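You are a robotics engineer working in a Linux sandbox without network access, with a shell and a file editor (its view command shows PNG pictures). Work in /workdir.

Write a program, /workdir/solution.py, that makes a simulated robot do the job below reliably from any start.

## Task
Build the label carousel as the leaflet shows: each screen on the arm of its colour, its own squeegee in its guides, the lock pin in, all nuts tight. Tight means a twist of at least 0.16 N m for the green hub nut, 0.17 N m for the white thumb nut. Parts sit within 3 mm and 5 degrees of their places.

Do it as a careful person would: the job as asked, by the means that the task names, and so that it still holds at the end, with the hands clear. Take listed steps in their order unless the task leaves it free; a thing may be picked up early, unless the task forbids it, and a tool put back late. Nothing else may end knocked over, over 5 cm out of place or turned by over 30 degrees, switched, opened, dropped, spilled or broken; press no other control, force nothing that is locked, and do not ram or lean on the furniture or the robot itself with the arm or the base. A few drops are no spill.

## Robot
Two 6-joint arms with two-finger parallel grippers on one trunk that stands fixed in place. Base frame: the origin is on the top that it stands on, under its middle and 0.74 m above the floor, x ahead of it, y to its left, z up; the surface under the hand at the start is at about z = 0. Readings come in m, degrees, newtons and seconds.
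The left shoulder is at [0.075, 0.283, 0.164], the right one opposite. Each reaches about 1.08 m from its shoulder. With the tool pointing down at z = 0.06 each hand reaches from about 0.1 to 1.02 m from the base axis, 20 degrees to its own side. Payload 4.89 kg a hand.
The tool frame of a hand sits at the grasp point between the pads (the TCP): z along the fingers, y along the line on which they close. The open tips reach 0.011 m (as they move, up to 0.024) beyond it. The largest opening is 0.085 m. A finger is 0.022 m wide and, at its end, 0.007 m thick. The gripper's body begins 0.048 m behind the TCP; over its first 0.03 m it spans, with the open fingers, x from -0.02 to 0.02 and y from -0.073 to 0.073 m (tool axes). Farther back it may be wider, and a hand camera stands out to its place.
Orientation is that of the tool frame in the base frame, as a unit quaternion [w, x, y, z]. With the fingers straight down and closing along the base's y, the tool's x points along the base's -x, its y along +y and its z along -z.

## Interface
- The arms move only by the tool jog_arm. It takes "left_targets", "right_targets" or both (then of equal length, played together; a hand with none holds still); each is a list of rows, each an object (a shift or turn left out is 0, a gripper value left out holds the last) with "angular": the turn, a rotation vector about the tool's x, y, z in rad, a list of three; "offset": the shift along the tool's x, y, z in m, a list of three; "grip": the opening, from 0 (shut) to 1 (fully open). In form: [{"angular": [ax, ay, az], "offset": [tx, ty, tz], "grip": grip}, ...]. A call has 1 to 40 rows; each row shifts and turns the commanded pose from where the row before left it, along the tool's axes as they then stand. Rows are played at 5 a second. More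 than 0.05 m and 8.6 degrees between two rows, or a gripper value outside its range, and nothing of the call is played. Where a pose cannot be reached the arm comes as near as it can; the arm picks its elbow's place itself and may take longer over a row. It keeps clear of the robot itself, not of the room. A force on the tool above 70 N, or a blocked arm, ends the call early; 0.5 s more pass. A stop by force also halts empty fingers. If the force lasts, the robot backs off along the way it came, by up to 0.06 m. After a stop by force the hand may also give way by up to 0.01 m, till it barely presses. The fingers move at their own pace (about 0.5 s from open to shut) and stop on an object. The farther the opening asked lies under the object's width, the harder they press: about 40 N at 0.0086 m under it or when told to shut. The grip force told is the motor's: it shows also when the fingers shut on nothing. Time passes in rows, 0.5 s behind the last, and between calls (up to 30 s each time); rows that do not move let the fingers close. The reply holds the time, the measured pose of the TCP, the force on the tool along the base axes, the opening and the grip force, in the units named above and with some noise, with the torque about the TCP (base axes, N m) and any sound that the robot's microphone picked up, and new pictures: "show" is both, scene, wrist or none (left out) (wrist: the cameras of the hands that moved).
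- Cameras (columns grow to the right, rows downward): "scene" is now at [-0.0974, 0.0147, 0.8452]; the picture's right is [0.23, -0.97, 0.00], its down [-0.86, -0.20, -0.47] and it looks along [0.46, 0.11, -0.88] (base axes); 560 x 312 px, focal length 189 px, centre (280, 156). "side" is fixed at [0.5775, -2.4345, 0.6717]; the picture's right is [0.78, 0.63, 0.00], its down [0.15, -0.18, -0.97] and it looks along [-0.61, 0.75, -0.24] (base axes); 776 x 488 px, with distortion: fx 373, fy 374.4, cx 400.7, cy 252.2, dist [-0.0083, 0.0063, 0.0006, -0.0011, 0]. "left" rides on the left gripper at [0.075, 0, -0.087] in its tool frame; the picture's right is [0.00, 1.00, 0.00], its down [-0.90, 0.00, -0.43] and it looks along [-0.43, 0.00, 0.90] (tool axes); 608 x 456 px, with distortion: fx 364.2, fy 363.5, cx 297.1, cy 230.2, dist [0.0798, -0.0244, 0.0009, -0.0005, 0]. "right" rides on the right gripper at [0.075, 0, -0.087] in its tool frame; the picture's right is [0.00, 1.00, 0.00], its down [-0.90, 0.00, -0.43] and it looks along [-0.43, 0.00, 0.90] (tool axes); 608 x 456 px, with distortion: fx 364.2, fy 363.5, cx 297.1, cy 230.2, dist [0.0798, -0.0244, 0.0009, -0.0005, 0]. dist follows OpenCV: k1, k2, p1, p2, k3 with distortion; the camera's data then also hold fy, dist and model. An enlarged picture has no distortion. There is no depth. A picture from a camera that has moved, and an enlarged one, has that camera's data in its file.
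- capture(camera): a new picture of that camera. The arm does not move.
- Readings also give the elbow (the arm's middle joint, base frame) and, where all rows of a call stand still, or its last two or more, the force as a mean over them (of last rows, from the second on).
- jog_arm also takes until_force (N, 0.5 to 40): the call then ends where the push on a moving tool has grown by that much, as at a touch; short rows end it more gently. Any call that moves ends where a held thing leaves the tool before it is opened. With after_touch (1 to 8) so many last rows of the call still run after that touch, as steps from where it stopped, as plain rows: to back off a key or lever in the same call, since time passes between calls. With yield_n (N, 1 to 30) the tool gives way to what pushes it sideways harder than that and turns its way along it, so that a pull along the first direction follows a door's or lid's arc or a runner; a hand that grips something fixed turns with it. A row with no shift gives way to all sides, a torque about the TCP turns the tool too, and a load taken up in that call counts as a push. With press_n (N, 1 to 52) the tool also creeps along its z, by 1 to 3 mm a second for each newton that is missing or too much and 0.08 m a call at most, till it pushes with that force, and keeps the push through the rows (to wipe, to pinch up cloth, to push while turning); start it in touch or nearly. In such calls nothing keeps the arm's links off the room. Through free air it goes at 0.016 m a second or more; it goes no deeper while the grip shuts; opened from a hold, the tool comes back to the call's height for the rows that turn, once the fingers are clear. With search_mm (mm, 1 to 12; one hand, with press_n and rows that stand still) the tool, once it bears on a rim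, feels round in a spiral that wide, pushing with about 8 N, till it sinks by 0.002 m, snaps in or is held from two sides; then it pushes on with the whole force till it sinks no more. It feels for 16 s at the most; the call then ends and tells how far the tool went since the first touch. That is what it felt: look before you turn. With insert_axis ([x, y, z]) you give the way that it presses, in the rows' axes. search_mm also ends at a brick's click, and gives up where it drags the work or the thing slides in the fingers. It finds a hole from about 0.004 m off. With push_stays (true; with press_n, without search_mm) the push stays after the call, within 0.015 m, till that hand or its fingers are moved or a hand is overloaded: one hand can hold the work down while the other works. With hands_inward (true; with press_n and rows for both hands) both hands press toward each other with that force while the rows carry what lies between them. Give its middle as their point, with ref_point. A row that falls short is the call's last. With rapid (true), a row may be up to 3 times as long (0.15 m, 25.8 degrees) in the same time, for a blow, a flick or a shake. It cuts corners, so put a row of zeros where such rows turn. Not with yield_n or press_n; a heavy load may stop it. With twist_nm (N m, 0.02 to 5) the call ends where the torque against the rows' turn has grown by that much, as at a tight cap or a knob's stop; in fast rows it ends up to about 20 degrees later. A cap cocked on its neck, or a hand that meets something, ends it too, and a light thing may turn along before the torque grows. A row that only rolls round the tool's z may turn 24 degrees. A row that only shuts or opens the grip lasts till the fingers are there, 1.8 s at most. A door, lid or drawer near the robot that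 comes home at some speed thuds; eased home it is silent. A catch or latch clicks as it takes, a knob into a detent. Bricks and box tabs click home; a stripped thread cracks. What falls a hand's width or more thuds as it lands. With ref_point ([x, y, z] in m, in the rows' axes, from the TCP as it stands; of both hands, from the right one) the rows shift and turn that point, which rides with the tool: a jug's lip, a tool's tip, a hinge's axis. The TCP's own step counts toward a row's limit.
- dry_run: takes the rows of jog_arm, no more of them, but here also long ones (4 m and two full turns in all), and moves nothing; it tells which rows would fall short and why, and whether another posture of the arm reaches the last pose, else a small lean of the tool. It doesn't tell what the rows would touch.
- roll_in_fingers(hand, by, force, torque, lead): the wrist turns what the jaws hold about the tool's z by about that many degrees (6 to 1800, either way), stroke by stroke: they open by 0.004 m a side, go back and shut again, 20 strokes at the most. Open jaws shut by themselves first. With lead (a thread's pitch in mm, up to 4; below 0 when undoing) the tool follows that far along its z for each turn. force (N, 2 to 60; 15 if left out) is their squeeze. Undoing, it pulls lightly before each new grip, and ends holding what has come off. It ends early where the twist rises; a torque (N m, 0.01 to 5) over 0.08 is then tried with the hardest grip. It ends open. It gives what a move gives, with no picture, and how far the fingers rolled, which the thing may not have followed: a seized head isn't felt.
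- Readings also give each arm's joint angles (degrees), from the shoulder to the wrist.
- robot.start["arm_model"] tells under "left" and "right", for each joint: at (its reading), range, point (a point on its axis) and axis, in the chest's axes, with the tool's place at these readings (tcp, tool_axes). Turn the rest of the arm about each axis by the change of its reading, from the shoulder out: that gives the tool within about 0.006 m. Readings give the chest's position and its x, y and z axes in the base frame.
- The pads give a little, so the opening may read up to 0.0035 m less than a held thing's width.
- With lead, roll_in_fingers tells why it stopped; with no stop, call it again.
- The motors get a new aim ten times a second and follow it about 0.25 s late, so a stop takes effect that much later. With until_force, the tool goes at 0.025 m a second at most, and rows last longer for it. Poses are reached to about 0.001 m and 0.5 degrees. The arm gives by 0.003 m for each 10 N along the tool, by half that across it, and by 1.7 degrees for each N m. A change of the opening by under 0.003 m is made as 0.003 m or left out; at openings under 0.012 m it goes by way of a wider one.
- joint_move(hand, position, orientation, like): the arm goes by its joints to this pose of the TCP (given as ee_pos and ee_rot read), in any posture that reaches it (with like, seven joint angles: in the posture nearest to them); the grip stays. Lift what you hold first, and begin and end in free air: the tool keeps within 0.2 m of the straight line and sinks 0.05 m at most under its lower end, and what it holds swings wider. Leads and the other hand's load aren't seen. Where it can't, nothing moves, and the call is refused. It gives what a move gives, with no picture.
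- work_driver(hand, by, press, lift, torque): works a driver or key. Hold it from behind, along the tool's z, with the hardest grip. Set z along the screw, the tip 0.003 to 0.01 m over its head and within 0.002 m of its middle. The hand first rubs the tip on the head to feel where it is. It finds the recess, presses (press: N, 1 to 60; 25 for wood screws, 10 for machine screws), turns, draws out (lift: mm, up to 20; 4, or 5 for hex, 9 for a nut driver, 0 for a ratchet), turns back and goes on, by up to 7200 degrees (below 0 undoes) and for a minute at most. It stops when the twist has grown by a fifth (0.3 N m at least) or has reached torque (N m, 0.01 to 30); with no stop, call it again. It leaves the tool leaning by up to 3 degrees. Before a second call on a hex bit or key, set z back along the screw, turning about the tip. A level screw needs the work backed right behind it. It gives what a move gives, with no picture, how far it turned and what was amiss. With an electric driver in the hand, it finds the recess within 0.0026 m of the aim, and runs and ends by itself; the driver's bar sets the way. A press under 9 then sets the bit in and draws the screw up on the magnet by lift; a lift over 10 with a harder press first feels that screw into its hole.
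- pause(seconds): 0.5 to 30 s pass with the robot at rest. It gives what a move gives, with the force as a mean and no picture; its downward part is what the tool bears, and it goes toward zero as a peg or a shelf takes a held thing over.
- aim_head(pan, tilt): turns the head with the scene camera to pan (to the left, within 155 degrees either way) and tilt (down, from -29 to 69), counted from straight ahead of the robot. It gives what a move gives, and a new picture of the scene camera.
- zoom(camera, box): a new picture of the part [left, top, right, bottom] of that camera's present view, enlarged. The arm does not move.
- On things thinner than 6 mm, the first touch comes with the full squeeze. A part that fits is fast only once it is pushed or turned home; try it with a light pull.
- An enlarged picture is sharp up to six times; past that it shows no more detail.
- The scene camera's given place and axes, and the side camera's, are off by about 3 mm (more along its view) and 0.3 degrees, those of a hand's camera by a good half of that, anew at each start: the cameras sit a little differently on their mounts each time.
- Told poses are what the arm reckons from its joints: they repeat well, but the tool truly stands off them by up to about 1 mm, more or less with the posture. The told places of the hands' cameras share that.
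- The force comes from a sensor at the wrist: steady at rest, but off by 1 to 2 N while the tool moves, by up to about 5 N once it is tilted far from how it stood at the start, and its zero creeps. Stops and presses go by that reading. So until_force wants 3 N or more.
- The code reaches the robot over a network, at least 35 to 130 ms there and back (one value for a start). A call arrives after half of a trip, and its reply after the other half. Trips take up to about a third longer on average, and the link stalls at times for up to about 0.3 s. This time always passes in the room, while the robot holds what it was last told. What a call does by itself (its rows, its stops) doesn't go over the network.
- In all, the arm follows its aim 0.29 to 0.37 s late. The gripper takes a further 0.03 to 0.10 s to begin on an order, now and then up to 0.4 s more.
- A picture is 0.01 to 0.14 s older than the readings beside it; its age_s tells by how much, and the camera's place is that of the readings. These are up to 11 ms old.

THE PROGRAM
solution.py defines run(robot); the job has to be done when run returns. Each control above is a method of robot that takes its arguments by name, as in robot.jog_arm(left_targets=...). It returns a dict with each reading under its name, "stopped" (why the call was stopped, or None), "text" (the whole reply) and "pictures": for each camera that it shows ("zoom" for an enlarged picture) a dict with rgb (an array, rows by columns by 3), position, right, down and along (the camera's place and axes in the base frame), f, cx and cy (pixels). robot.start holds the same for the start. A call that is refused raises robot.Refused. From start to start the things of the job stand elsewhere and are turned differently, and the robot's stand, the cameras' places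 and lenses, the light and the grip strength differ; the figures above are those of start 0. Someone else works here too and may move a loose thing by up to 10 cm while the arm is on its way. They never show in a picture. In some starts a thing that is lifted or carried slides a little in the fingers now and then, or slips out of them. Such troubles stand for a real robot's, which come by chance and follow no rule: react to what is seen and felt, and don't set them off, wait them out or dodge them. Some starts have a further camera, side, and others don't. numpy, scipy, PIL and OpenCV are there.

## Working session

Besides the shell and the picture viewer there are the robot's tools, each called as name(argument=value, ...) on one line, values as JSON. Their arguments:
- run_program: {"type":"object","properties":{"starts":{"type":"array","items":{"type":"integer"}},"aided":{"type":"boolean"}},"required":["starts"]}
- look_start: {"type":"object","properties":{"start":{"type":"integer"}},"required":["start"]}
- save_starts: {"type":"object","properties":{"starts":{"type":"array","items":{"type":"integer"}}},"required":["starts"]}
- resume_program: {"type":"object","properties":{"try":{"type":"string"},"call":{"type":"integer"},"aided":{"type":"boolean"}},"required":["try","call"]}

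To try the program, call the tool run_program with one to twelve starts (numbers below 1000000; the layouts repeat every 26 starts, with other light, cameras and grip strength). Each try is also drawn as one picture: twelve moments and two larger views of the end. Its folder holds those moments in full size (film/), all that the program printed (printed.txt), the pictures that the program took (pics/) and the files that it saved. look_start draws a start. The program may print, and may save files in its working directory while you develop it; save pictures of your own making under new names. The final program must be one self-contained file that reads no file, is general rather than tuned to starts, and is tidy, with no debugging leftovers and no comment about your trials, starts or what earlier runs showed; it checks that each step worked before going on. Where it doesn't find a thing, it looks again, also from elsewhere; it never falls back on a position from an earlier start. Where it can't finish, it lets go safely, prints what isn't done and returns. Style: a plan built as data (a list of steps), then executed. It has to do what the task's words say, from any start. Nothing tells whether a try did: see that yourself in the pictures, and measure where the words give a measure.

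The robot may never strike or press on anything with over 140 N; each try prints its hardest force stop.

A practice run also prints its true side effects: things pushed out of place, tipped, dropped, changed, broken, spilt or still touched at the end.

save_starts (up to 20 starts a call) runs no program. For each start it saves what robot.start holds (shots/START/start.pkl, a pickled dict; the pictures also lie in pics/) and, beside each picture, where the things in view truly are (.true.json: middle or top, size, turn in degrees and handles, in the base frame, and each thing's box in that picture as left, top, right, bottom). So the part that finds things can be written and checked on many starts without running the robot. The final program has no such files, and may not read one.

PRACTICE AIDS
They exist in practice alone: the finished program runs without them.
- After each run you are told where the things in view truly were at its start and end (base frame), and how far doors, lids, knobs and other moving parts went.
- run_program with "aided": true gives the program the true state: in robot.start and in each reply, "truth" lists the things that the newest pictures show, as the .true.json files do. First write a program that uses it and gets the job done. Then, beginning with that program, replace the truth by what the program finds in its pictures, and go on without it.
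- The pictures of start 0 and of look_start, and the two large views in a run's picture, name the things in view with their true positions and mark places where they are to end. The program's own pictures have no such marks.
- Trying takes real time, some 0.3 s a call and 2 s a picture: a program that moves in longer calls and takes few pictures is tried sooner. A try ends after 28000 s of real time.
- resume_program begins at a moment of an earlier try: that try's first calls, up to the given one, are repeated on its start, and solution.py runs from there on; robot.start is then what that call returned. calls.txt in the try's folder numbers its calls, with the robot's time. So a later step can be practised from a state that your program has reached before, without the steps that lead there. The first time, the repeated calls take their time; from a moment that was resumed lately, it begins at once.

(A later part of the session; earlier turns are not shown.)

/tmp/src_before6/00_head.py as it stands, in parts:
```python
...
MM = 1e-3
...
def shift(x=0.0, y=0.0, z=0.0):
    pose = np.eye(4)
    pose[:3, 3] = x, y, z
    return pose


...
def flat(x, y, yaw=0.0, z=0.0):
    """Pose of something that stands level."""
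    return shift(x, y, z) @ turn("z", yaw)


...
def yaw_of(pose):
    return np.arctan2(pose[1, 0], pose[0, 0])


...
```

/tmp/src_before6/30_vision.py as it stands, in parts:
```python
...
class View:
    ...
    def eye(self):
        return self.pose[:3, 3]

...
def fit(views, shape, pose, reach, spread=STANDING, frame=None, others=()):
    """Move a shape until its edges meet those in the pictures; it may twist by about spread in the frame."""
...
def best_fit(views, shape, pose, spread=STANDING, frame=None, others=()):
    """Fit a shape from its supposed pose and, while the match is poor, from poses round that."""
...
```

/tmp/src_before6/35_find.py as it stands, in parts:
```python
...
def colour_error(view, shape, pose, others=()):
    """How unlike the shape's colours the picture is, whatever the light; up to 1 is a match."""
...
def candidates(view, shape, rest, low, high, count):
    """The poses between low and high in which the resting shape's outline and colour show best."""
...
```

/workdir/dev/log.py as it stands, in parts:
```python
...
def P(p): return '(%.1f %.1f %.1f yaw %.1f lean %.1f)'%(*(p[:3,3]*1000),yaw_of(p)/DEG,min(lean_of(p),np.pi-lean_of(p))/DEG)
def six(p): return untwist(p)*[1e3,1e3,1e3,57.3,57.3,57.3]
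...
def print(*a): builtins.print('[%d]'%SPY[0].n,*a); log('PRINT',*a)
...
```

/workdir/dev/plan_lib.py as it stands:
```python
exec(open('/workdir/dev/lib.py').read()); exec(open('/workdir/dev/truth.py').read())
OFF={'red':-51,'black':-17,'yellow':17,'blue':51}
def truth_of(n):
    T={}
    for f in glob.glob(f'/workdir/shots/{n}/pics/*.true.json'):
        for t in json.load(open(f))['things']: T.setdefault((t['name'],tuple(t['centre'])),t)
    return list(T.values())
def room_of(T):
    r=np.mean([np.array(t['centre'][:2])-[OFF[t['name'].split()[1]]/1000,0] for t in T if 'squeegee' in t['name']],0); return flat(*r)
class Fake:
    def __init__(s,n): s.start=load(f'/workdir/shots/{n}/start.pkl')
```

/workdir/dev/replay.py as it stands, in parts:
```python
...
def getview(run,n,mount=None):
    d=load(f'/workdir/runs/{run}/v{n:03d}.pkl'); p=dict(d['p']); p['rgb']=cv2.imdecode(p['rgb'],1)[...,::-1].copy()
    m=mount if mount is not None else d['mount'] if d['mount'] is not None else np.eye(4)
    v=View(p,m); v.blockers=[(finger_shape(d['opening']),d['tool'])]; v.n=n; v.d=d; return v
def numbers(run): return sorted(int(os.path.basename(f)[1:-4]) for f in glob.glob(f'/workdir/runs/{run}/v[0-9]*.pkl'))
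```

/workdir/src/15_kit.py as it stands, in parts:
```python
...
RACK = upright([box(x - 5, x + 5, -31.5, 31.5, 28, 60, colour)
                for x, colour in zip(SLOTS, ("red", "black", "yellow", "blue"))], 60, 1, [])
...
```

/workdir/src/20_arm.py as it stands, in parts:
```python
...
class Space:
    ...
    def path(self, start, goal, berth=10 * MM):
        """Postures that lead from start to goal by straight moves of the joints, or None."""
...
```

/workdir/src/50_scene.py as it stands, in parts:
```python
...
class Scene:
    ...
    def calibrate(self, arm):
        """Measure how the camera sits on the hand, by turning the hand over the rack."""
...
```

run_program(starts=[84,89,53,71])

```text
start 84: the program ran to its end; ended at 1654 s after 819 calls; force stops 0; side effects: ca screen red is still touched; picture: runs/021_start84/film.png
truly, at the start (base frame, m): carousel base middle [0.19, 0.243, 0.047], turned 90.0 degrees; white platen middle [0.526, 0.204, 0.006], turned 163.0 degrees; brass bearing ring middle [0.651, -0.08, 0.004], turned -142.0 degrees; four-armed rotor middle [0.395, 0.443, 0.017], turned -86.0 degrees; yellow screen middle [0.419, 0.078, 0.014], turned -108.0 degrees; small yellow squeegee middle [0.517, -0.069, 0.033], turned -90.0 degrees; red screen middle [0.179, 0.422, 0.014], turned -171.0 degrees; small red squeegee middle [0.449, -0.069, 0.033], turned -90.0 degrees; blue screen middle [0.525, 0.353, 0.014], turned 180.0 degrees; small blue squeegee middle [0.551, -0.069, 0.033], turned -90.0 degrees; black screen middle [0.236, 0.097, 0.014], turned -1.0 degrees; small black squeegee middle [0.483, -0.069, 0.033], turned -90.0 degrees; orange lock pin middle [0.347, 0.189, 0.007], turned 8.0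 degrees; green hub nut middle [0.345, -0.053, 0.008], turned 170.0 degrees; white thumb nut middle [0.581, -0.15, 0.008], turned -118.0 degrees; white thumb nut middle [0.356, 0.253, 0.008], turned 10.0 degrees
truly, at the end (base frame, m): carousel base middle [0.22, 0.225, 0.047], turned 82.0 degrees; white platen middle [0.286, 0.216, 0.052], turned 82.0 degrees; brass bearing ring middle [0.159, 0.233, 0.05], turned -137.0 degrees; four-armed rotor middle [0.159, 0.232, 0.072], turned 81.0 degrees; yellow screen middle [0.263, 0.218, 0.076], turned 82.0 degrees; small yellow squeegee middle [0.317, 0.211, 0.09], turned -98.0 degrees; red screen middle [0.176, 0.335, 0.081], turned 170.0 degrees; small red squeegee middle [0.449, -0.067, 0.038], turned -90.0 degrees; blue screen middle [0.056, 0.246, 0.078], turned -97.0 degrees; small blue squeegee middle [0.551, -0.069, 0.033], turned -90.0 degrees; black screen middle [0.145, 0.129, 0.072], turned -8.0 degrees; small black squeegee middle [0.483, -0.069, 0.033], turned -90.0 degrees; orange lock pin middle [0.188, 0.255, 0.063], turned 95.0 degrees; green hub nut middle [0.159, 0.233, 0.09], turned -153.0 degrees; white thumb nut middle [0.168, 0.291, 0.089], turned 77.0 degrees; exposure box leaflet middle [0.692, -0.45, 0.133], turned -90.0 degrees
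[257] lock lock pin (rotor): the lock pin is not in the fingers
[384] slide on red screen (rotor): the right arm did not get where it was sent (stopped in row 6 (right hand): the held thing left the tool; the commanded pose is now the measured one)
[384] slide on red screen (rotor): the red screen is not in the fingers
[400] slide on red screen (rotor): the right arm did not get where it was sent (stopped in row 7 (right hand): the held thing left the tool; the commanded pose is now the measured one)
[400] slide on red screen (rotor): the red screen is not in the fingers
[416] slide on red screen (rotor): the right arm did not get where it was sent (stopped in row 7 (right hand): the held thing left the tool; the commanded pose is now the measured one)
[416] slide on red screen (rotor): the red screen is not in the fingers
[449] slide on red screen (rotor): the red screen does not go down
[807] slide on red squeegee (red screen): the red screen is not where it was
[807] slide on red squeegee (red screen): the red squeegee cannot be mounted as it is held
[817] slide on red squeegee (red screen): the red squeegee cannot be brought to its place
[817] slide on red squeegee (red screen): the red squeegee cannot be brought to its place
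[817] slide on red squeegee (red screen): the red squeegee cannot be brought to its place
[817] slide on red squeegee (red screen): the red squeegee cannot be brought to its place
[817] slide on red squeegee (red screen): the red squeegee cannot be brought to its place
[817] slide on red squeegee (red screen): the red squeegee cannot be brought to its place
[817] slide on red squeegee (red screen): the red squeegee cannot be brought to its place
[817] slide on red squeegee (red screen): the red squeegee cannot be brought to its place
[817] slide on red squeegee (red screen): the red squeegee cannot be brought to its place
[817] slide on red squeegee (red screen): the red squeegee cannot be brought to its place
[817] FAILED 17 red squeegee

start 89: the program ran to its end; ended at 937 s after 389 calls; force stops 0; side effects: none; picture: runs/021_start89/film.png
truly, at the start (base frame, m): carousel base middle [0.313, 0.364, 0.047], turned -91.0 degrees; white platen middle [0.378, 0.219, 0.006], turned 168.0 degrees; brass bearing ring middle [0.353, 0.076, 0.004], turned -152.0 degrees; four-armed rotor middle [0.356, 0.597, 0.017], turned -91.0 degrees; white collar middle [0.53, 0.008, 0.004], turned -92.0 degrees; yellow screen middle [0.515, 0.231, 0.014], turned -4.0 degrees; small yellow squeegee middle [0.517, 0.081, 0.033], turned -90.0 degrees; red screen middle [0.173, 0.57, 0.014], turned 55.0 degrees; small red squeegee middle [0.449, 0.081, 0.033], turned -90.0 degrees; blue screen middle [0.531, 0.476, 0.014], turned 176.0 degrees; small blue squeegee middle [0.551, 0.081, 0.033], turned -90.0 degrees; black screen middle [0.275, 0.217, 0.014], turned 0.0 degrees; small black squeegee middle [0.483, 0.081, 0.033], turned -90.0 degrees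; orange lock pin middle [0.517, 0.351, 0.007], turned -43.0 degrees; green hub nut middle [0.269, 0.049, 0.008], turned 144.0 degrees; white thumb nut middle [0.113, 0.28, 0.008], turned 129.0 degrees
truly, at the end (base frame, m): carousel base middle [0.314, 0.363, 0.047], turned -92.0 degrees; white platen middle [0.247, 0.365, 0.052], turned -92.0 degrees; four-armed rotor middle [0.375, 0.36, 0.071], turned -94.0 degrees; yellow screen middle [0.27, 0.367, 0.075], turned -94.0 degrees; small yellow squeegee middle [0.517, 0.081, 0.033], turned -90.0 degrees; red screen middle [0.173, 0.57, 0.014], turned 55.0 degrees; small red squeegee middle [0.449, 0.081, 0.033], turned -90.0 degrees; blue screen middle [0.531, 0.476, 0.014], turned 176.0 degrees; small blue squeegee middle [0.551, 0.081, 0.033], turned -90.0 degrees; black screen middle [0.275, 0.217, 0.014], turned 0.0 degrees; small black squeegee middle [0.483, 0.081, 0.033], turned -90.0 degrees; orange lock pin middle [0.348, 0.336, 0.063], turned -102.0 degrees; green hub nut middle [0.375, 0.361, 0.09], turned -155.0 degrees; white thumb nut middle [0.113, 0.28, 0.008], turned 129.0 degrees; white thumb nut middle [0.598, 0.035, 0.008], turned 159.0 degrees; white thumb nut middle [0.193, 0.246, 0.008], turned -71.0 degrees
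[285] slide on red screen (rotor): the red screen is not where it was
[294] slide on red screen (rotor): the red screen is not where it was
[303] slide on red screen (rotor): the red screen is not where it was
[312] slide on red screen (rotor): the red screen is not where it was
[321] slide on red screen (rotor): the red screen is not where it was
[330] slide on red screen (rotor): the red screen is not where it was
[339] slide on red screen (rotor): the red screen is not where it was
[348] slide on red screen (rotor): the red screen is not where it was
[357] slide on red screen (rotor): the red screen is not where it was
[366] slide on red screen (rotor): the red screen is not where it was
[375] slide on red screen (rotor): the red screen is not where it was
[384] slide on red screen (rotor): the red screen is not where it was
[384] FAILED 9 red screen
[386] withdraw: the left arm did not get where it was sent (stopped in row 12 (left hand): the arm was blocked (upper arm on something outside); the commanded pose is now the measured one)

start 53: the program ran to its end; ended at 1743 s after 825 calls; force stops 0; side effects: none; picture: runs/021_start53/film.png
truly, at the start (base frame, m): carousel base middle [0.265, 0.21, 0.047], turned -91.0 degrees; white platen middle [0.344, 0.093, 0.006], turned -93.0 degrees; brass bearing ring middle [0.253, -0.134, 0.004], turned -143.0 degrees; four-armed rotor middle [0.421, 0.426, 0.017], turned -5.0 degrees; white collar middle [0.134, -0.004, 0.004], turned 41.0 degrees; yellow screen middle [0.475, 0.067, 0.014], turned 0.0 degrees; small yellow squeegee middle [0.467, -0.069, 0.033], turned -90.0 degrees; red screen middle [0.233, 0.404, 0.014], turned 117.0 degrees; small red squeegee middle [0.399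, -0.069, 0.033], turned -90.0 degrees; blue screen middle [0.455, 0.25, 0.014], turned -177.0 degrees; small blue squeegee middle [0.501, -0.069, 0.033], turned -90.0 degrees; black screen middle [0.24, 0.066, 0.014], turned -3.0 degrees; small black squeegee middle [0.433, -0.069, 0.033], turned -90.0 degrees; green hub nut middle [0.508, -0.15, 0.008], turned 109.0 degrees; white thumb nut middle [0.17, -0.205, 0.008], turned 94.0 degrees; white thumb nut middle [0.058, 0.16, 0.008], turned -122.0 degrees
truly, at the end (base frame, m): carousel base middle [0.265, 0.209, 0.047], turned -92.0 degrees; white platen middle [0.199, 0.211, 0.052], turned -93.0 degrees; four-armed rotor middle [0.326, 0.207, 0.071], turned -93.0 degrees; yellow screen middle [0.222, 0.212, 0.076], turned -92.0 degrees; small yellow squeegee middle [0.166, 0.214, 0.091], turned -92.0 degrees; red screen middle [0.322, 0.103, 0.076], turned -2.0 degrees; small red squeegee middle [0.32, 0.048, 0.091], turned 178.0 degrees; blue screen middle [0.43, 0.201, 0.076], turned 86.0 degrees; small blue squeegee middle [0.486, 0.199, 0.091], turned -94.0 degrees; black screen middle [0.331, 0.311, 0.076], turned 177.0 degrees; small black squeegee middle [0.334, 0.367, 0.091], turned 177.0 degrees; green hub nut middle [0.326, 0.207, 0.09], turned 115.0 degrees; white thumb nut middle [0.386, 0.205, 0.085], turned 90.0 degrees; white thumb nut middle [0.323, 0.148, 0.085], turned -103.0 degrees; white thumb nut middle [0.266, 0.21, 0.085], turned 97.0 degrees; exposure box leaflet middle [0.642, -0.45, 0.133], turned -90.0 degrees
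[278] slide on red screen (rotor): the red screen is not in the fingers
[681] slide on yellow squeegee (yellow screen): the yellow squeegee does not go down
[703] slide on yellow squeegee (yellow screen): the yellow squeegee does not sit in its place
[734] slide on yellow squeegee (yellow screen): the yellow squeegee does not sit in its place

start 71: the program ran to its end; ended at 383 s after 206 calls; force stops 0; side effects: none; picture: runs/021_start71/film.png
truly, at the start (base frame, m): carousel base middle [0.35, 0.585, 0.047], turned -98.0 degrees; white platen middle [0.137, 0.579, 0.006], turned -105.0 degrees; brass bearing ring middle [0.629, 0.309, 0.004], turned 152.0 degrees; four-armed rotor middle [0.4, 0.798, 0.017], turned -90.0 degrees; white collar middle [0.537, 0.127, 0.004], turned 16.0 degrees; yellow screen middle [0.525, 0.417, 0.014], turned 0.0 degrees; small yellow squeegee middle [0.517, 0.281, 0.033], turned -90.0 degrees; red screen middle [0.155, 0.713, 0.014], turned 5.0 degrees; small red squeegee middle [0.449, 0.281, 0.033], turned -90.0 degrees; blue screen middle [0.525, 0.703, 0.014], turned 180.0 degrees; small blue squeegee middle [0.551, 0.281, 0.033], turned -90.0 degrees; black screen middle [0.3, 0.381, 0.014], turned -81.0 degrees; small black squeegee middle [0.483, 0.281, 0.033], turned -90.0 degrees; orange lock pin middle [0.391, 0.476, 0.007], turned 83.0 degrees; green hub nut middle [0.172, 0.233, 0.008], turned 160.0 degrees; white thumb nut middle [0.419, 0.435, 0.008], turned -110.0 degrees
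truly, at the end (base frame, m): carousel base middle [0.35, 0.585, 0.047], turned -98.0 degrees; white platen middle [0.137, 0.579, 0.006], turned -105.0 degrees; four-armed rotor middle [0.4, 0.798, 0.017], turned -90.0 degrees; yellow screen middle [0.525, 0.417, 0.014], turned 0.0 degrees; small yellow squeegee middle [0.517, 0.281, 0.033], turned -90.0 degrees; red screen middle [0.155, 0.713, 0.014], turned 5.0 degrees; small red squeegee middle [0.449, 0.281, 0.033], turned -90.0 degrees; blue screen middle [0.525, 0.703, 0.014], turned 180.0 degrees; small blue squeegee middle [0.551, 0.281, 0.033], turned -90.0 degrees; black screen middle [0.3, 0.381, 0.014], turned -81.0 degrees; small black squeegee middle [0.483, 0.281, 0.033], turned -90.0 degrees; orange lock pin middle [0.391, 0.476, 0.007], turned 83.0 degrees; green hub nut middle [0.172, 0.233, 0.008], turned 160.0 degrees; white thumb nut middle [0.419, 0.435, 0.008], turned -110.0 degrees; white thumb nut middle [0.286, 0.47, 0.008], turned 142.0 degrees
[39] get ready: the left camera cannot be checked on the rack
[54] get ready: the left camera cannot be checked on the rack
[69] get ready: the left camera cannot be checked on the rack
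[84] get ready: the left camera cannot be checked on the rack
[99] get ready: the left camera cannot be checked on the rack
[114] get ready: the left camera cannot be checked on the rack
[129] get ready: the left camera cannot be checked on the rack
[144] get ready: the left camera cannot be checked on the rack
[159] get ready: the left camera cannot be checked on the rack
[174] get ready: the left camera cannot be checked on the rack
[189] get ready: the left camera cannot be checked on the rack
[204] get ready: the left camera cannot be checked on the rack
[204] FAILED 0 None
```

View /workdir/runs/021_start53/film.png

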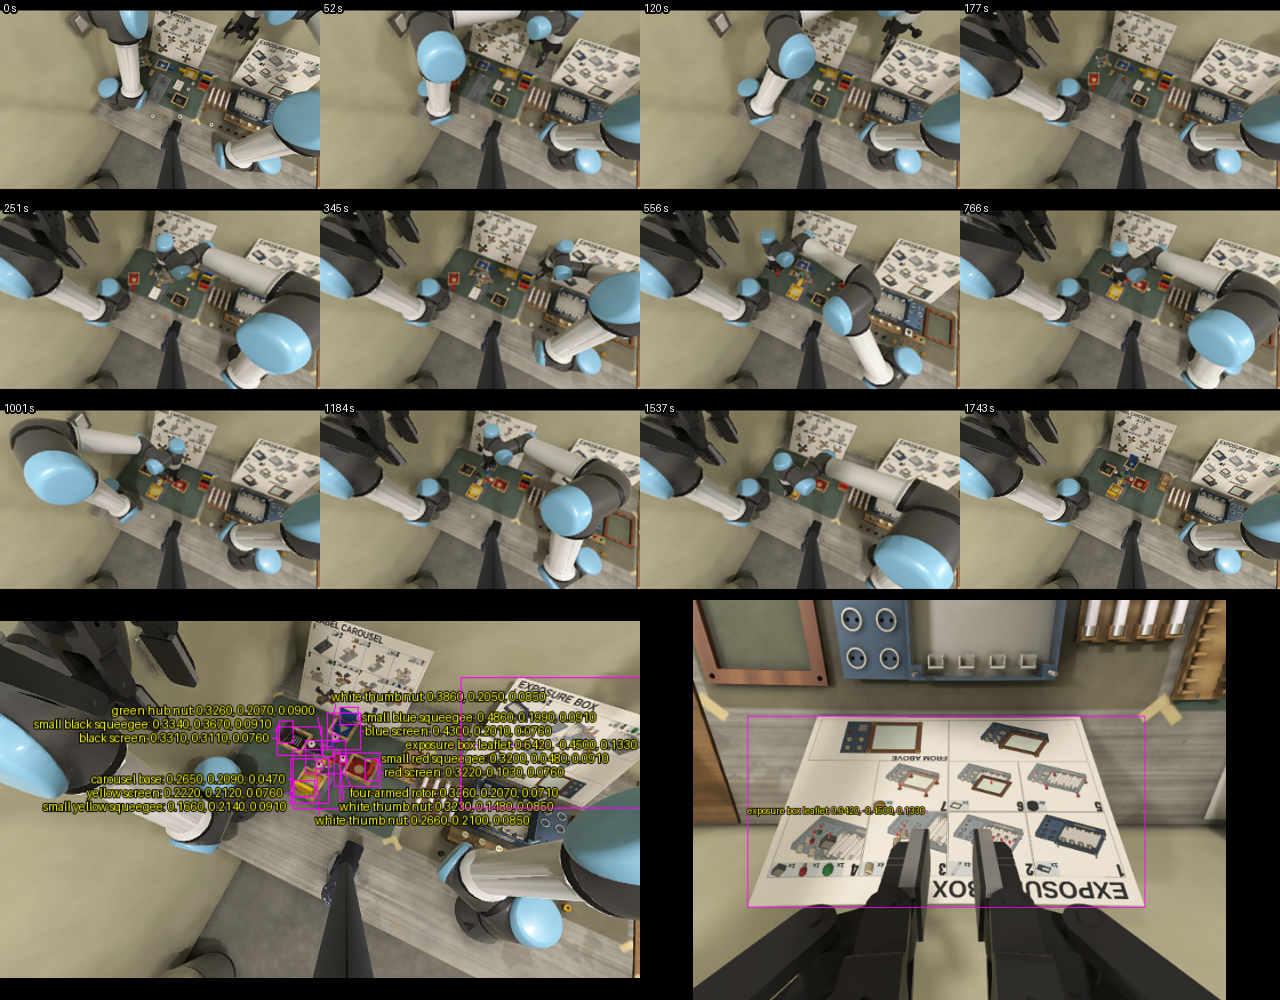

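```bash
cd /workdir; cat dev/lg.sh; grep mount runs/021_start71/log.txt | head -14; ls runs/021_start71 | head -60
```

```text
#!/bin/bash
# lg.sh run [from] [to]: compact log
grep -v "check.*no$\|joints allow a turn about the tool's z of: \[[-0-9., ]*\]$\|touch$\|mount \[" /workdir/runs/$1*/log.txt | awk -v a=${2:-0} -v b=${3:-99999} '{n=substr($1,2)+0; if(n>=a&&n<=b) print}' | cut -c1-${W:-210}
[21 t40 c2] mount [ 1.61  0.01  2.25  0.07 -0.13 -0.12] rack (503.0 284.0 0.0 yaw -0.1 lean 0.1) score 0.57 5
[21 t40 c3] mount [ 3.62  2.44  3.27  0.18 -0.08 -0.17] rack (505.2 286.1 0.0 yaw -0.0 lean 0.0) score 0.65 5
[21 t40 c4] mount [ 3.58 -2.44  0.89  0.2  -0.1  -0.1 ] rack (505.0 281.4 0.0 yaw -0.1 lean 0.1) score 0.56 5
[21 t40 c5] mount [ 0.97  1.28  3.5  -0.13 -0.49 -0.32] rack (505.1 281.9 0.0 yaw 0.0 lean 0.1) score 0.48 5
[21 t40 c5] mount [ 0.37  1.57  1.08  0.42 -0.59 -0.27] rack (503.5 281.1 0.0 yaw -0.3 lean 0.5) score 0.37 5
[39 t78 c7] mount [-1.15  2.37  2.    0.19  0.01  0.34] rack (507.1 286.4 0.0 yaw -0.2 lean 0.2) score 0.26 5
[39 t78 c8] mount [ 7.56  6.3   3.44  0.31 -0.87 -0.59] rack (505.8 283.2 0.0 yaw 0.3 lean 0.2) score 0.40 5
[39 t78 c8] mount [ 7.08 -3.6  -1.3   0.18 -0.91 -0.37] rack (505.2 285.3 0.0 yaw 0.2 lean 0.1) score 0.27 5
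[39 t78 c9] mount [-4.    4.62  3.13  0.05  0.15  0.06] rack (504.7 285.8 0.0 yaw 0.0 lean 0.2) score 0.59 5
[39 t78 c10] mount [-3.31 -5.25 -1.02 -0.17 -0.05  0.41] rack (504.7 285.2 0.0 yaw -0.4 lean 0.2) score 0.45 5
[54 t104 c11] mount [-1.91  0.8   1.51 -0.08  0.05  0.39] rack (506.6 286.3 0.0 yaw -0.5 lean 0.1) score 0.26 5
[54 t104 c12] mount [ 7.04  6.33  3.14  0.38 -0.74 -0.74] rack (505.6 283.1 0.0 yaw 0.5 lean 0.2) score 0.39 5
[54 t104 c13] mount [ 9.63 -2.61 -0.76  0.36 -1.15 -0.82] rack (505.7 286.9 0.0 yaw 0.5 lean 0.1) score 0.25 5
[54 t104 c14] mount [-4.41  4.73  3.07  0.07  0.24  0.01] rack (504.7 285.9 0.0 yaw 0.0 lean 0.2) score 0.59 5
calls.txt
film
film.png
log.txt
pics
printed.txt
solution.py
state_0.pkl
state_end.pkl
v003.pkl
v008.pkl
v011.pkl
v014.pkl
v017.pkl
v021.pkl
v027.pkl
v030.pkl
v033.pkl
v036.pkl
v039.pkl
v042.pkl
v045.pkl
v048.pkl
v051.pkl
v054.pkl
v057.pkl
v060.pkl
v063.pkl
v066.pkl
v069.pkl
v072.pkl
v075.pkl
v078.pkl
v081.pkl
v084.pkl
v087.pkl
v090.pkl
v093.pkl
v096.pkl
v099.pkl
v102.pkl
v105.pkl
v108.pkl
v111.pkl
v114.pkl
v117.pkl
v120.pkl
v123.pkl
v126.pkl
v129.pkl
v132.pkl
v135.pkl
v138.pkl
v141.pkl
v144.pkl
v147.pkl
v150.pkl
v153.pkl
v156.pkl
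v159.pkl
```

```bash
cd /workdir && cat dev/replay.py dev/mont.py; for r in runs/0{16,18,19,21}*; do echo -n "$r: "; grep mount $r/log.txt | head -10 | awk '{for(i=1;i<=NF;i++) if($i=="score") printf "%s ", $(i+1)}'; echo; done; python dev/mont.py /tmp/m.png 4 400 runs/021_start71/pics/0{08,11,14,17,27,30,33,36}_zoom.png
```

```text
exec(open('/workdir/dev/plan_lib.py').read())
_l=open('/workdir/dev/log.py').read()
exec(_l.split('class Spy')[0]); exec('def load_state'+_l.split('def load_state')[1].split('def resumed')[0]); exec('def overlay'+_l.split('def overlay')[1].split('def note')[0].replace("'o%03d","'/tmp/o%03d"))
def getview(run,n,mount=None):
    d=load(f'/workdir/runs/{run}/v{n:03d}.pkl'); p=dict(d['p']); p['rgb']=cv2.imdecode(p['rgb'],1)[...,::-1].copy()
    m=mount if mount is not None else d['mount'] if d['mount'] is not None else np.eye(4)
    v=View(p,m); v.blockers=[(finger_shape(d['opening']),d['tool'])]; v.n=n; v.d=d; return v
def numbers(run): return sorted(int(os.path.basename(f)[1:-4]) for f in glob.glob(f'/workdir/runs/{run}/v[0-9]*.pkl'))
import sys,cv2,numpy as np
# mont.py out cols width files...
out,cols,w=sys.argv[1],int(sys.argv[2]),int(sys.argv[3]); ims=[]
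for f in sys.argv[4:]:
    i=cv2.imread(f); i=cv2.resize(i,(w,w*3//4),interpolation=cv2.INTER_AREA if i.shape[1]>w else cv2.INTER_CUBIC); cv2.putText(i,f.split('/')[-1][:-4],(3,14),0,0.45,(255,0,255),1); ims.append(i)
while len(ims)%cols: ims.append(ims[0]*0)
cv2.imwrite(out,np.vstack([np.hstack(ims[i:i+cols]) for i in range(0,len(ims),cols)]))
runs/016_start29: 0.89 0.74 0.89 0.89 0.89 0.88 0.88 0.37 0.88 0.38 
runs/016_start31: 0.88 0.88 0.58 0.88 0.88 0.88 0.42 0.88 0.46 0.88 
runs/016_start33: 0.88 0.58 0.60 0.88 0.88 0.89 0.89 0.38 0.89 0.38 
runs/016_start35: 0.90 0.59 0.90 0.44 0.90 0.85 0.85 0.38 0.85 0.52 
runs/016_start36: 0.87 0.87 0.87 0.87 0.87 0.89 0.89 0.89 0.54 0.54 
runs/016_start37: 0.90 0.90 0.90 0.90 0.90 0.89 0.89 0.89 0.89 0.89 
runs/016_start38: 0.86 0.86 0.86 0.86 0.86 0.89 0.74 0.89 0.41 0.57 
runs/016_start41: 0.88 0.63 0.60 0.62 0.88 0.89 0.73 0.89 0.42 0.89 
runs/016_start42: 0.86 0.85 0.85 0.86 0.86 0.88 0.88 0.66 0.88 0.55 
runs/018_start46: 0.89 0.57 0.62 0.89 0.89 0.85 0.86 0.39 0.46 0.16 
runs/018_start47: 0.86 0.59 0.56 0.86 0.86 0.89 0.89 0.89 0.89 0.89 
runs/018_start48: 0.88 0.56 0.88 0.87 0.88 0.88 0.88 0.88 0.88 0.52 
runs/018_start49: 0.86 0.86 0.86 0.60 0.86 0.90 0.75 0.90 0.49 0.90 
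runs/018_start50: 0.83 0.50 0.63 0.51 0.59 0.88 0.87 0.88 0.87 0.87 
runs/018_start51: 0.89 0.40 0.44 0.89 0.89 0.90 0.90 0.90 0.66 0.64 
runs/019_start58: 0.88 0.88 0.88 0.88 0.88 0.88 0.88 0.43 0.52 0.25 
runs/019_start63: 0.89 0.89 0.89 0.64 0.89 0.91 0.91 0.91 0.91 0.57 
runs/021_start53: 0.91 0.91 0.91 0.91 0.91 0.90 0.90 0.90 0.90 0.90 
runs/021_start71: 0.57 0.65 0.56 0.48 0.37 0.26 0.40 0.27 0.59 0.45 
runs/021_start84: 0.90 0.90 0.90 0.90 0.90 0.91 0.91 0.91 0.91 0.91 
runs/021_start89: 0.59 0.52 0.56 0.59 0.84 0.86 0.86 0.86 0.86 0.86 [ WARN:0@0.025] global loadsave.cpp:275 findDecoder imread_('runs/021_start71/pics/008_zoom.png'): can't open/read file: check file path/integrity
Traceback (most recent call last):
  File "/workdir/dev/mont.py", line 5, in <module>
    i=cv2.imread(f); i=cv2.resize(i,(w,w*3//4),interpolation=cv2.INTER_AREA if i.shape[1]>w else cv2.INTER_CUBIC); cv2.putText(i,f.split('/')[-1][:-4],(3,14),0,0.45,(255,0,255),1); ims.append(i)
                                                                               ^^^^^^^
AttributeError: 'NoneType' object has no attribute 'shape'
```

View /tmp/m.png

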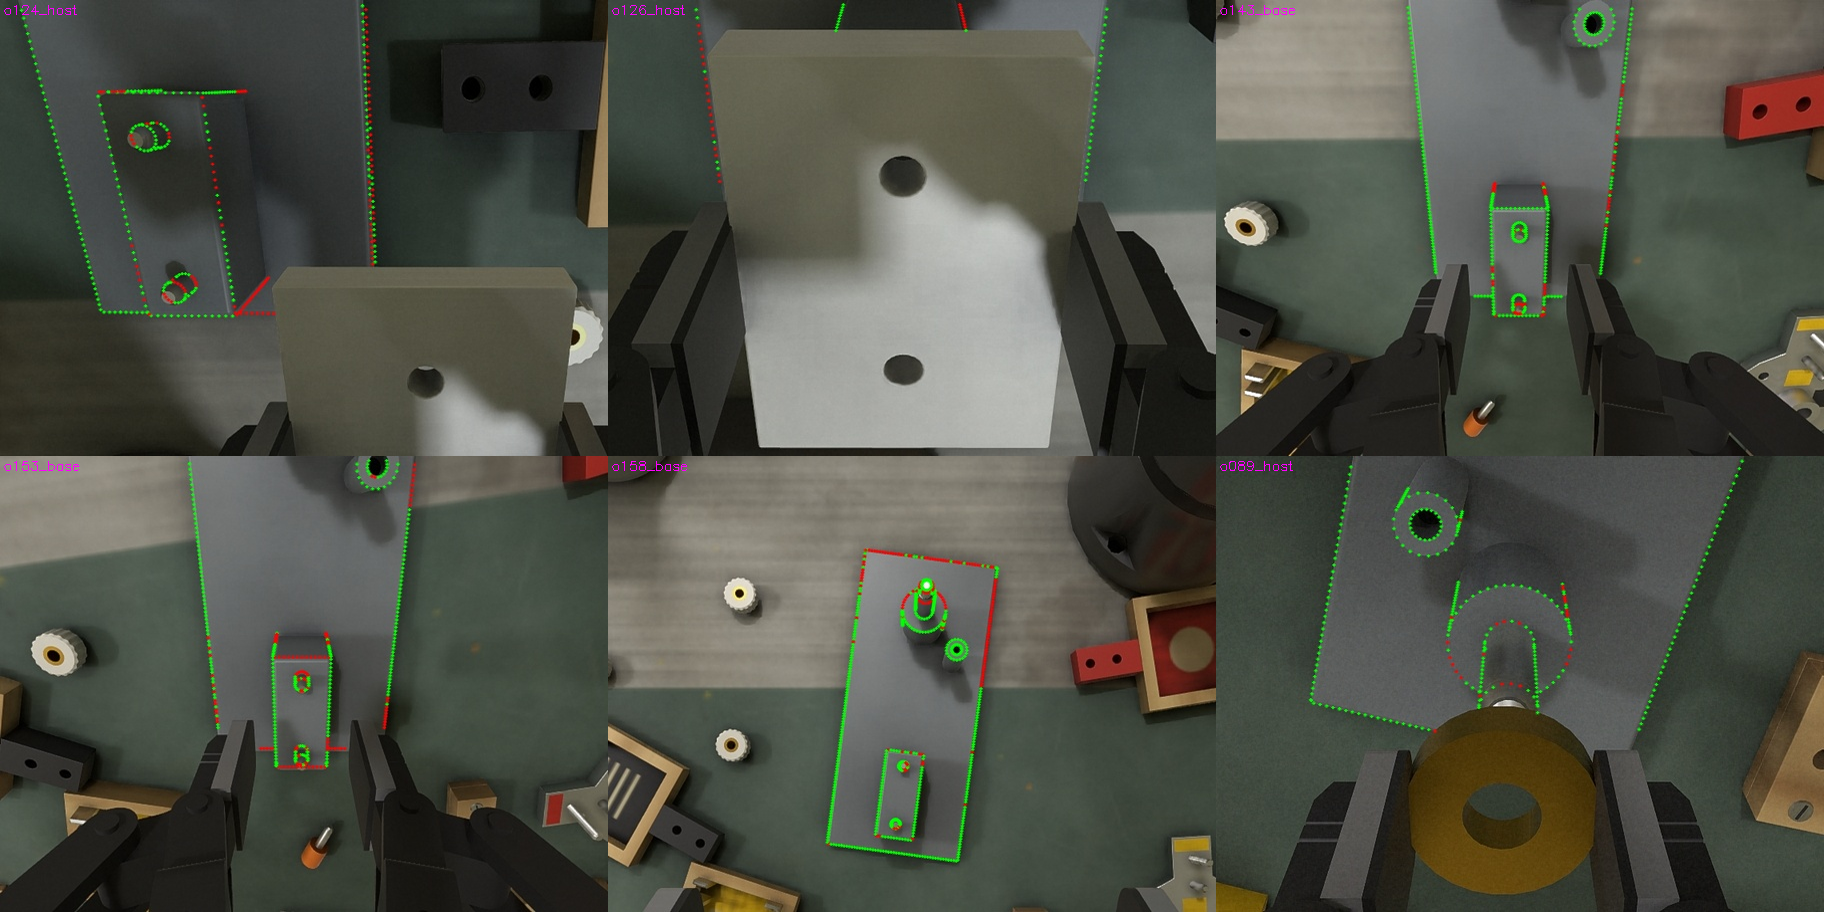

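```bash
cd /workdir && cat > /tmp/c1.py <<'E'
exec(open('/workdir/dev/replay.py').read())
def calibrate2(views,shape,pose):
    seen=[best_fit([view],shape,pose) for view in views]
    A=np.vstack([np.c_[-v.told[:2,:2],np.eye(2)]*f.score**4 for v,f in zip(views,seen)]+[0.05*np.eye(4)])
    b=np.concatenate([(f.pose-pose)[:2,3]*f.score**4 for f in seen]+[np.zeros(4)])
    g=np.linalg.lstsq(A,b,rcond=None)[0]
    return calibrate(views,shape,shift(*g[2:])@pose,g[:2]),[round(f.score,2) for f in seen],g
for r in sorted(glob.glob('runs/016*')+glob.glob('runs/018*')+glob.glob('runs/019*')+glob.glob('runs/021*'))[int(sys.argv[1])::2]:
    run=os.path.basename(r); ns=numbers(run); vs=[getview(run,n,np.eye(4)) for n in ns[:11]]
    view=vs[0]
    for frame in candidates(view, RACK.shape, RACK.rests[0], np.array([0.2, -0.4]), np.array([0.8, 0.5]), 8):
        found = fit([view], RACK.shape, frame, 3 * MM)
        if found.score > 0.6 and colour_error(view, RACK.shape, found.pose) < 1.3: room = flat(*found.pose[:2, 3], yaw_of(found.pose)); break
    for side in ('right','left'):
        V=[v for v in vs[1:] if v.d['side']==side and v.d['mount'] is None][:5]
        t=time.time(); (m,f),sc,g=calibrate2(V,RACK.shape,room)
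        print(run,side,len(V),'room0',(room[:2,3]*1e3).round(1),'g',(g*1e3).round(1),'mount',six(m),P(f.pose),'%.2f'%f.score,sc,'%.1fs'%(time.time()-t))
        room=flat(*f.pose[:2,3],yaw_of(f.pose))
E
(OMP_NUM_THREADS=1 python /tmp/c1.py 0 > /tmp/c1a.txt 2>&1 & OMP_NUM_THREADS=1 python /tmp/c1.py 1 > /tmp/c1b.txt 2>&1; wait); sort /tmp/c1a.txt /tmp/c1b.txt | sed 's/np.float64//g' | cut -c1-230
```

```text
016_start29 left 5 room0 [499.7 -18.6] g [-0.4  2.4  0.4 -0.1] mount [ 0.85  2.14  1.08  0.05 -0.22 -0.15] (500.0 -18.7 -0.0 yaw 0.2 lean 0.1) 0.88 [(0.88), (0.9), (0.88), (0.88), (0.86)] 1.5s
016_start29 right 5 room0 [500.1 -18.5] g [ 0.1 -2.2 -0.3 -0.1] mount [-0.04 -1.32 -3.45 -0.04  0.02  0.22] (499.7 -18.6 -0.0 yaw -0.0 lean 0.1) 0.89 [(0.85), (0.87), (0.87), (0.85), (0.87)] 2.6s
016_start31 left 5 room0 [499.9 -18.9] g [-0.  -1.8  0.5  0.1] mount [ 1.17 -1.9  -1.25 -0.12 -0.27  0.18] (500.4 -18.9 0.0 yaw -0.1 lean 0.1) 0.88 [(0.89), (0.88), (0.9), (0.89), (0.89)] 2.0s
016_start31 right 5 room0 [498.9 -18.1] g [-1.1  0.7  1.  -0.8] mount [-0.86  0.68  0.4   0.02 -0.08  0.12] (499.9 -18.9 0.0 yaw -0.0 lean 0.0) 0.88 [(0.91), (0.9), (0.9), (0.9), (0.89)] 1.4s
016_start33 left 5 room0 [499.9  81.5] g [ 0.   2.  -0.5 -0.3] mount [-0.07  0.68  0.37 -0.21  0.04 -0.07] (499.3 81.3 0.0 yaw -0.0 lean 0.2) 0.89 [(0.9), (0.89), (0.89), (0.88), (0.88)] 1.5s
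016_start33 right 5 room0 [498.7  84.1] g [-1.2  1.6  1.4 -2.5] mount [-1.79  0.27  5.33 -0.01  0.09  0.16] (499.9 81.5 0.1 yaw -0.0 lean 0.1) 0.88 [(0.56), (0.69), (0.63), (0.53), (0.63)] 11.2s
016_start35 left 5 room0 [499.7 -68.5] g [0.5 1.7 0.1 0. ] mount [ 1.01  0.68 -0.34 -0.18 -0.1   0.02] (499.8 -68.4 0.0 yaw -0.1 lean 0.1) 0.85 [(0.88), (0.89), (0.87), (0.87), (0.83)] 1.6s
016_start35 right 5 room0 [501.8 -67.1] g [-1.2 -3.2 -2.1 -1.4] mount [-1.41 -1.86 -1.47  0.16  0.1  -0.23] (499.7 -68.5 -0.0 yaw 0.3 lean 0.1) 0.90 [(0.91), (0.92), (0.91), (0.91), (0.9)] 3.6s
016_start36 left 5 room0 [499.7 180.9] g [ 2.6 -0.4  0.1 -0.1] mount [ 1.08 -0.25 -1.64 -0.05  0.31  0.02] (499.7 180.8 -0.1 yaw 0.0 lean 0.2) 0.89 [(0.89), (0.89), (0.9), (0.88), (0.86)] 1.5s
016_start36 right 5 room0 [499.4 180.3] g [-0.6 -0.7  0.3  0.7] mount [-0.2  -0.23 -2.63 -0.04 -0.03 -0.3 ] (499.7 180.9 -0.1 yaw 0.1 lean 0.1) 0.87 [(0.83), (0.85), (0.83), (0.85), (0.83)] 1.8s
016_start37 left 5 room0 [499.4  81.4] g [-1.   0.1  0.6 -0.3] mount [-0.33  0.96 -2.41  0.06 -0.12 -0.15] (499.9 81.0 -0.1 yaw 0.1 lean 0.1) 0.89 [(0.86), (0.88), (0.85), (0.85), (0.87)] 1.4s
016_start37 right 5 room0 [498.1  80.8] g [ 0.1 -0.8  1.3  0.7] mount [ 0.12 -0.86 -3.4  -0.19  0.05 -0.32] (499.4 81.4 -0.1 yaw 0.3 lean 0.2) 0.90 [(0.82), (0.85), (0.82), (0.82), (0.84)] 1.3s
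016_start38 left 5 room0 [498.3 -19.8] g [2.2 0.9 2.4 1.1] mount [ 1.88 -0.11  2.67 -0.05  0.02  0.22] (500.6 -18.6 0.0 yaw 0.0 lean 0.1) 0.89 [(0.83), (0.87), (0.84), (0.84), (0.81)] 1.6s
016_start38 right 5 room0 [498.3 -20.3] g [-0.2 -0.2  0.1  0.5] mount [-0.59 -0.54  2.29  0.07  0.11 -0.15] (498.3 -19.8 0.1 yaw 0.1 lean 0.2) 0.86 [(0.81), (0.84), (0.84), (0.83), (0.82)] 1.4s
016_start41 left 5 room0 [500.3  81.4] g [ 1.1 -1.1  0.5  0.3] mount [ 1.75 -0.89  0.96  0.09 -0.15  0.03] (500.8 81.7 0.0 yaw 0.1 lean 0.1) 0.89 [(0.89), (0.87), (0.89), (0.86), (0.88)] 1.5s
016_start41 right 5 room0 [501.4  83.6] g [-1.5 -2.6 -1.1 -1.8] mount [-1.04 -1.81 -2.89 -0.05 -0.17  0.16] (500.3 81.4 -0.1 yaw -0.1 lean 0.0) 0.88 [(0.87), (0.9), (0.88), (0.86), (0.67)] 4.5s
016_start42 left 5 room0 [500.3  30.7] g [ 0.4  1.5 -0.5  0.2] mount [ 0.78  1.17 -0.96 -0.1  -0.1   0.13] (499.8 30.9 -0.0 yaw 0.1 lean 0.0) 0.88 [(0.87), (0.86), (0.87), (0.85), (0.86)] 1.7s
016_start42 right 5 room0 [499.9  30.9] g [-0.5 -0.   0.4 -0.2] mount [-0.02  0.23  0.85  0.09 -0.13  0.15] (500.3 30.7 -0.0 yaw -0.2 lean 0.0) 0.86 [(0.87), (0.86), (0.86), (0.86), (0.84)] 1.3s
018_start46 left 5 room0 [499.8  80.1] g [ 2.7  1.5 -0.   0.5] mount [ 2.39  0.8   0.06 -0.12  0.06  0.01] (499.7 80.7 0.0 yaw -0.0 lean 0.1) 0.85 [(0.88), (0.88), (0.88), (0.89), (0.84)] 2.5s
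018_start46 right 5 room0 [500.2  81.8] g [-1.9 -1.1 -0.3 -1.8] mount [-0.69 -1.03 -0.86 -0.04 -0.24 -0.1 ] (499.8 80.1 -0.0 yaw -0.0 lean 0.1) 0.89 [(0.91), (0.91), (0.91), (0.9), (0.89)] 2.5s
018_start47 left 5 room0 [500.6 180.8] g [-0.2 -0.5 -1.2  0.1] mount [-0.51 -0.02 -6.03 -0.09  0.11 -0.1 ] (499.2 180.8 -0.1 yaw 0.1 lean 0.2) 0.90 [(0.47), (0.62), (0.56), (0.46), (0.55)] 9.9s
018_start47 right 5 room0 [501.4 182.4] g [-2.  -1.6 -0.8 -1.5] mount [-2.   -1.17 -1.74 -0.03  0.03 -0.24] (500.6 180.8 -0.0 yaw -0.0 lean 0.0) 0.86 [(0.88), (0.89), (0.89), (0.88), (0.88)] 2.3s
018_start48 left 5 room0 [498.8 -19. ] g [0.9 2.  0.9 0.4] mount [ 1.44  2.39 -3.58 -0.03 -0.1   0.01] (499.6 -18.6 -0.2 yaw 0.0 lean 0.2) 0.88 [(0.68), (0.76), (0.73), (0.7), (0.74)] 11.4s
018_start48 right 5 room0 [499.6 -19.9] g [ 0.3 -1.2 -0.7  0.8] mount [-0.62 -1.49  0.54 -0.02  0.23 -0.12] (498.8 -19.0 0.0 yaw 0.2 lean 0.2) 0.88 [(0.9), (0.89), (0.89), (0.88), (0.87)] 1.4s
018_start49 left 5 room0 [500.2 -18.5] g [-0.3 -1.9  0.1  0. ] mount [ 0.98 -1.05 -1.99  0.04 -0.23 -0.14] (500.3 -18.6 -0.0 yaw -0.1 lean 0.0) 0.90 [(0.9), (0.9), (0.9), (0.88), (0.89)] 2.6s
018_start49 right 5 room0 [502.1 -19.5] g [ 1.5 -2.5 -1.9  1. ] mount [ 2.47 -1.16 -1.41  0.15 -0.21  0.08] (500.2 -18.5 -0.0 yaw -0.1 lean 0.0) 0.86 [(0.87), (0.86), (0.88), (0.86), (0.85)] 2.8s
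018_start50 left 5 room0 [500.9  31.6] g [ 0.7 -0.1 -0.3  0.1] mount [ 1.06  1.76 -3.61  0.22 -0.09  0.27] (500.7 31.6 -0.1 yaw -0.2 lean 0.2) 0.88 [(0.75), (0.82), (0.81), (0.77), (0.78)] 8.0s
018_start50 right 5 room0 [498.5  32.9] g [-1.4  1.1  2.3 -1.3] mount [-1.78 -0.83  0.19 -0.37  0.08 -0.04] (500.9 31.6 0.0 yaw 0.1 lean 0.1) 0.83 [(0.9), (0.9), (0.91), (0.9), (0.88)] 1.9s
018_start51 left 5 room0 [500.2 281.2] g [ 1.  -0.5 -0.9  0.3] mount [ 0.29 -0.33 -1.1  -0.05  0.09  0.21] (499.2 281.4 -0.0 yaw 0.1 lean 0.2) 0.90 [(0.91), (0.9), (0.9), (0.9), (0.88)] 1.5s
018_start51 right 5 room0 [500.3 284.6] g [-1.7 -1.2  0.  -3.4] mount [-1.69 -0.03 -0.48  0.2  -0.02  0.04] (500.2 281.2 -0.0 yaw 0.2 lean 0.1) 0.89 [(0.9), (0.92), (0.91), (0.89), (0.92)] 3.8s
019_start58 left 5 room0 [499.2 -68.5] g [ 2.1  2.7  0.1 -0.4] mount [ 0.99  2.14  0.76 -0.04  0.27 -0.2 ] (499.3 -68.8 -0.0 yaw 0.1 lean 0.2) 0.88 [(0.89), (0.89), (0.89), (0.83), (0.83)] 2.1s
019_start58 right 5 room0 [498.6 -67.1] g [-1.4 -0.6  0.7 -1.4] mount [-1.52 -0.12 -2.09 -0.02  0.03  0.09] (499.2 -68.5 -0.1 yaw 0.0 lean 0.1) 0.88 [(0.89), (0.9), (0.91), (0.9), (0.86)] 1.3s
019_start63 left 5 room0 [500.1  80.9] g [ 1.2 -0.5 -0.2  0.3] mount [ 1.87 -0.53 -0.22 -0.02 -0.16  0.09] (499.9 81.2 -0.0 yaw -0.1 lean 0.1) 0.91 [(0.93), (0.92), (0.93), (0.91), (0.91)] 1.5s
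019_start63 right 5 room0 [501.   80.4] g [ 0.6 -1.2 -0.8  0.5] mount [ 1.23 -0.75  0.28  0.1  -0.13 -0.05] (500.1 80.9 0.0 yaw -0.0 lean 0.1) 0.89 [(0.9), (0.9), (0.91), (0.88), (0.89)] 1.8s
021_start53 left 5 room0 [450.5 -68.9] g [-0.3  0.9 -0.4  0.2] mount [ 0.42 -0.3   3.68 -0.05 -0.23  0.35] (450.1 -68.8 0.1 yaw -0.2 lean 0.0) 0.90 [(0.8), (0.8), (0.76), (0.78), (0.81)] 9.2s
021_start53 right 5 room0 [450.4 -68.6] g [ 0.1 -0.2  0.1 -0.3] mount [ 0.54  0.02 -1.94 -0.07 -0.13  0.27] (450.5 -68.9 -0.0 yaw -0.2 lean 0.1) 0.91 [(0.9), (0.92), (0.91), (0.89), (0.86)] 1.4s
021_start71 left 5 room0 [500. 281.] g [ 1.8  0.1 -0.3 -0.1] mount [ 0.71  0.26  1.03  0.11  0.23 -0.02] (499.6 280.8 0.0 yaw 0.1 lean 0.2) 0.91 [(0.9), (0.9), (0.91), (0.9), (0.89)] 1.4s
021_start71 right 5 room0 [504.3 283.7] g [-1.9 -2.9 -4.2 -2.5] mount [-1.39 -1.91  1.17  0.24 -0.11 -0.09] (500.0 281.0 0.0 yaw -0.1 lean 0.1) 0.88 [(0.86), (0.87), (0.84), (0.63), (0.82)] 4.9s
021_start84 left 5 room0 [499.8 -69.3] g [-0.2 -1.  -0.4 -0.7] mount [ 0.3  -0.49  0.02  0.09 -0.11  0.03] (499.3 -69.9 0.0 yaw 0.1 lean 0.1) 0.90 [(0.92), (0.93), (0.93), (0.92), (0.9)] 1.3s
021_start84 right 5 room0 [499.6 -68.7] g [-0.5 -1.1  0.3 -0.6] mount [-0.96 -0.26 -2.52  0.03  0.12 -0.06] (499.8 -69.3 -0.0 yaw 0.1 lean 0.1) 0.90 [(0.87), (0.89), (0.88), (0.86), (0.86)] 1.4s
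021_start89 left 5 room0 [500.3  80.9] g [ 0.2  0.8  1.1 -1.2] mount [ 0.6  -0.57  2.41 -0.15 -0.16  0.43] (501.3 79.7 0.1 yaw -0.2 lean 0.1) 0.86 [(0.84), (0.88), (0.86), (0.87), (0.86)] 1.5s
021_start89 right 5 room0 [502.3  84.8] g [-3.5 -1.8 -1.9 -3.9] mount [-3.17 -1.2   0.71  0.13 -0.16  0.31] (500.3 80.9 0.0 yaw -0.2 lean 0.0) 0.84 [(0.87), (0.84), (0.86), (0.85), (0.59)] 3.7s
```

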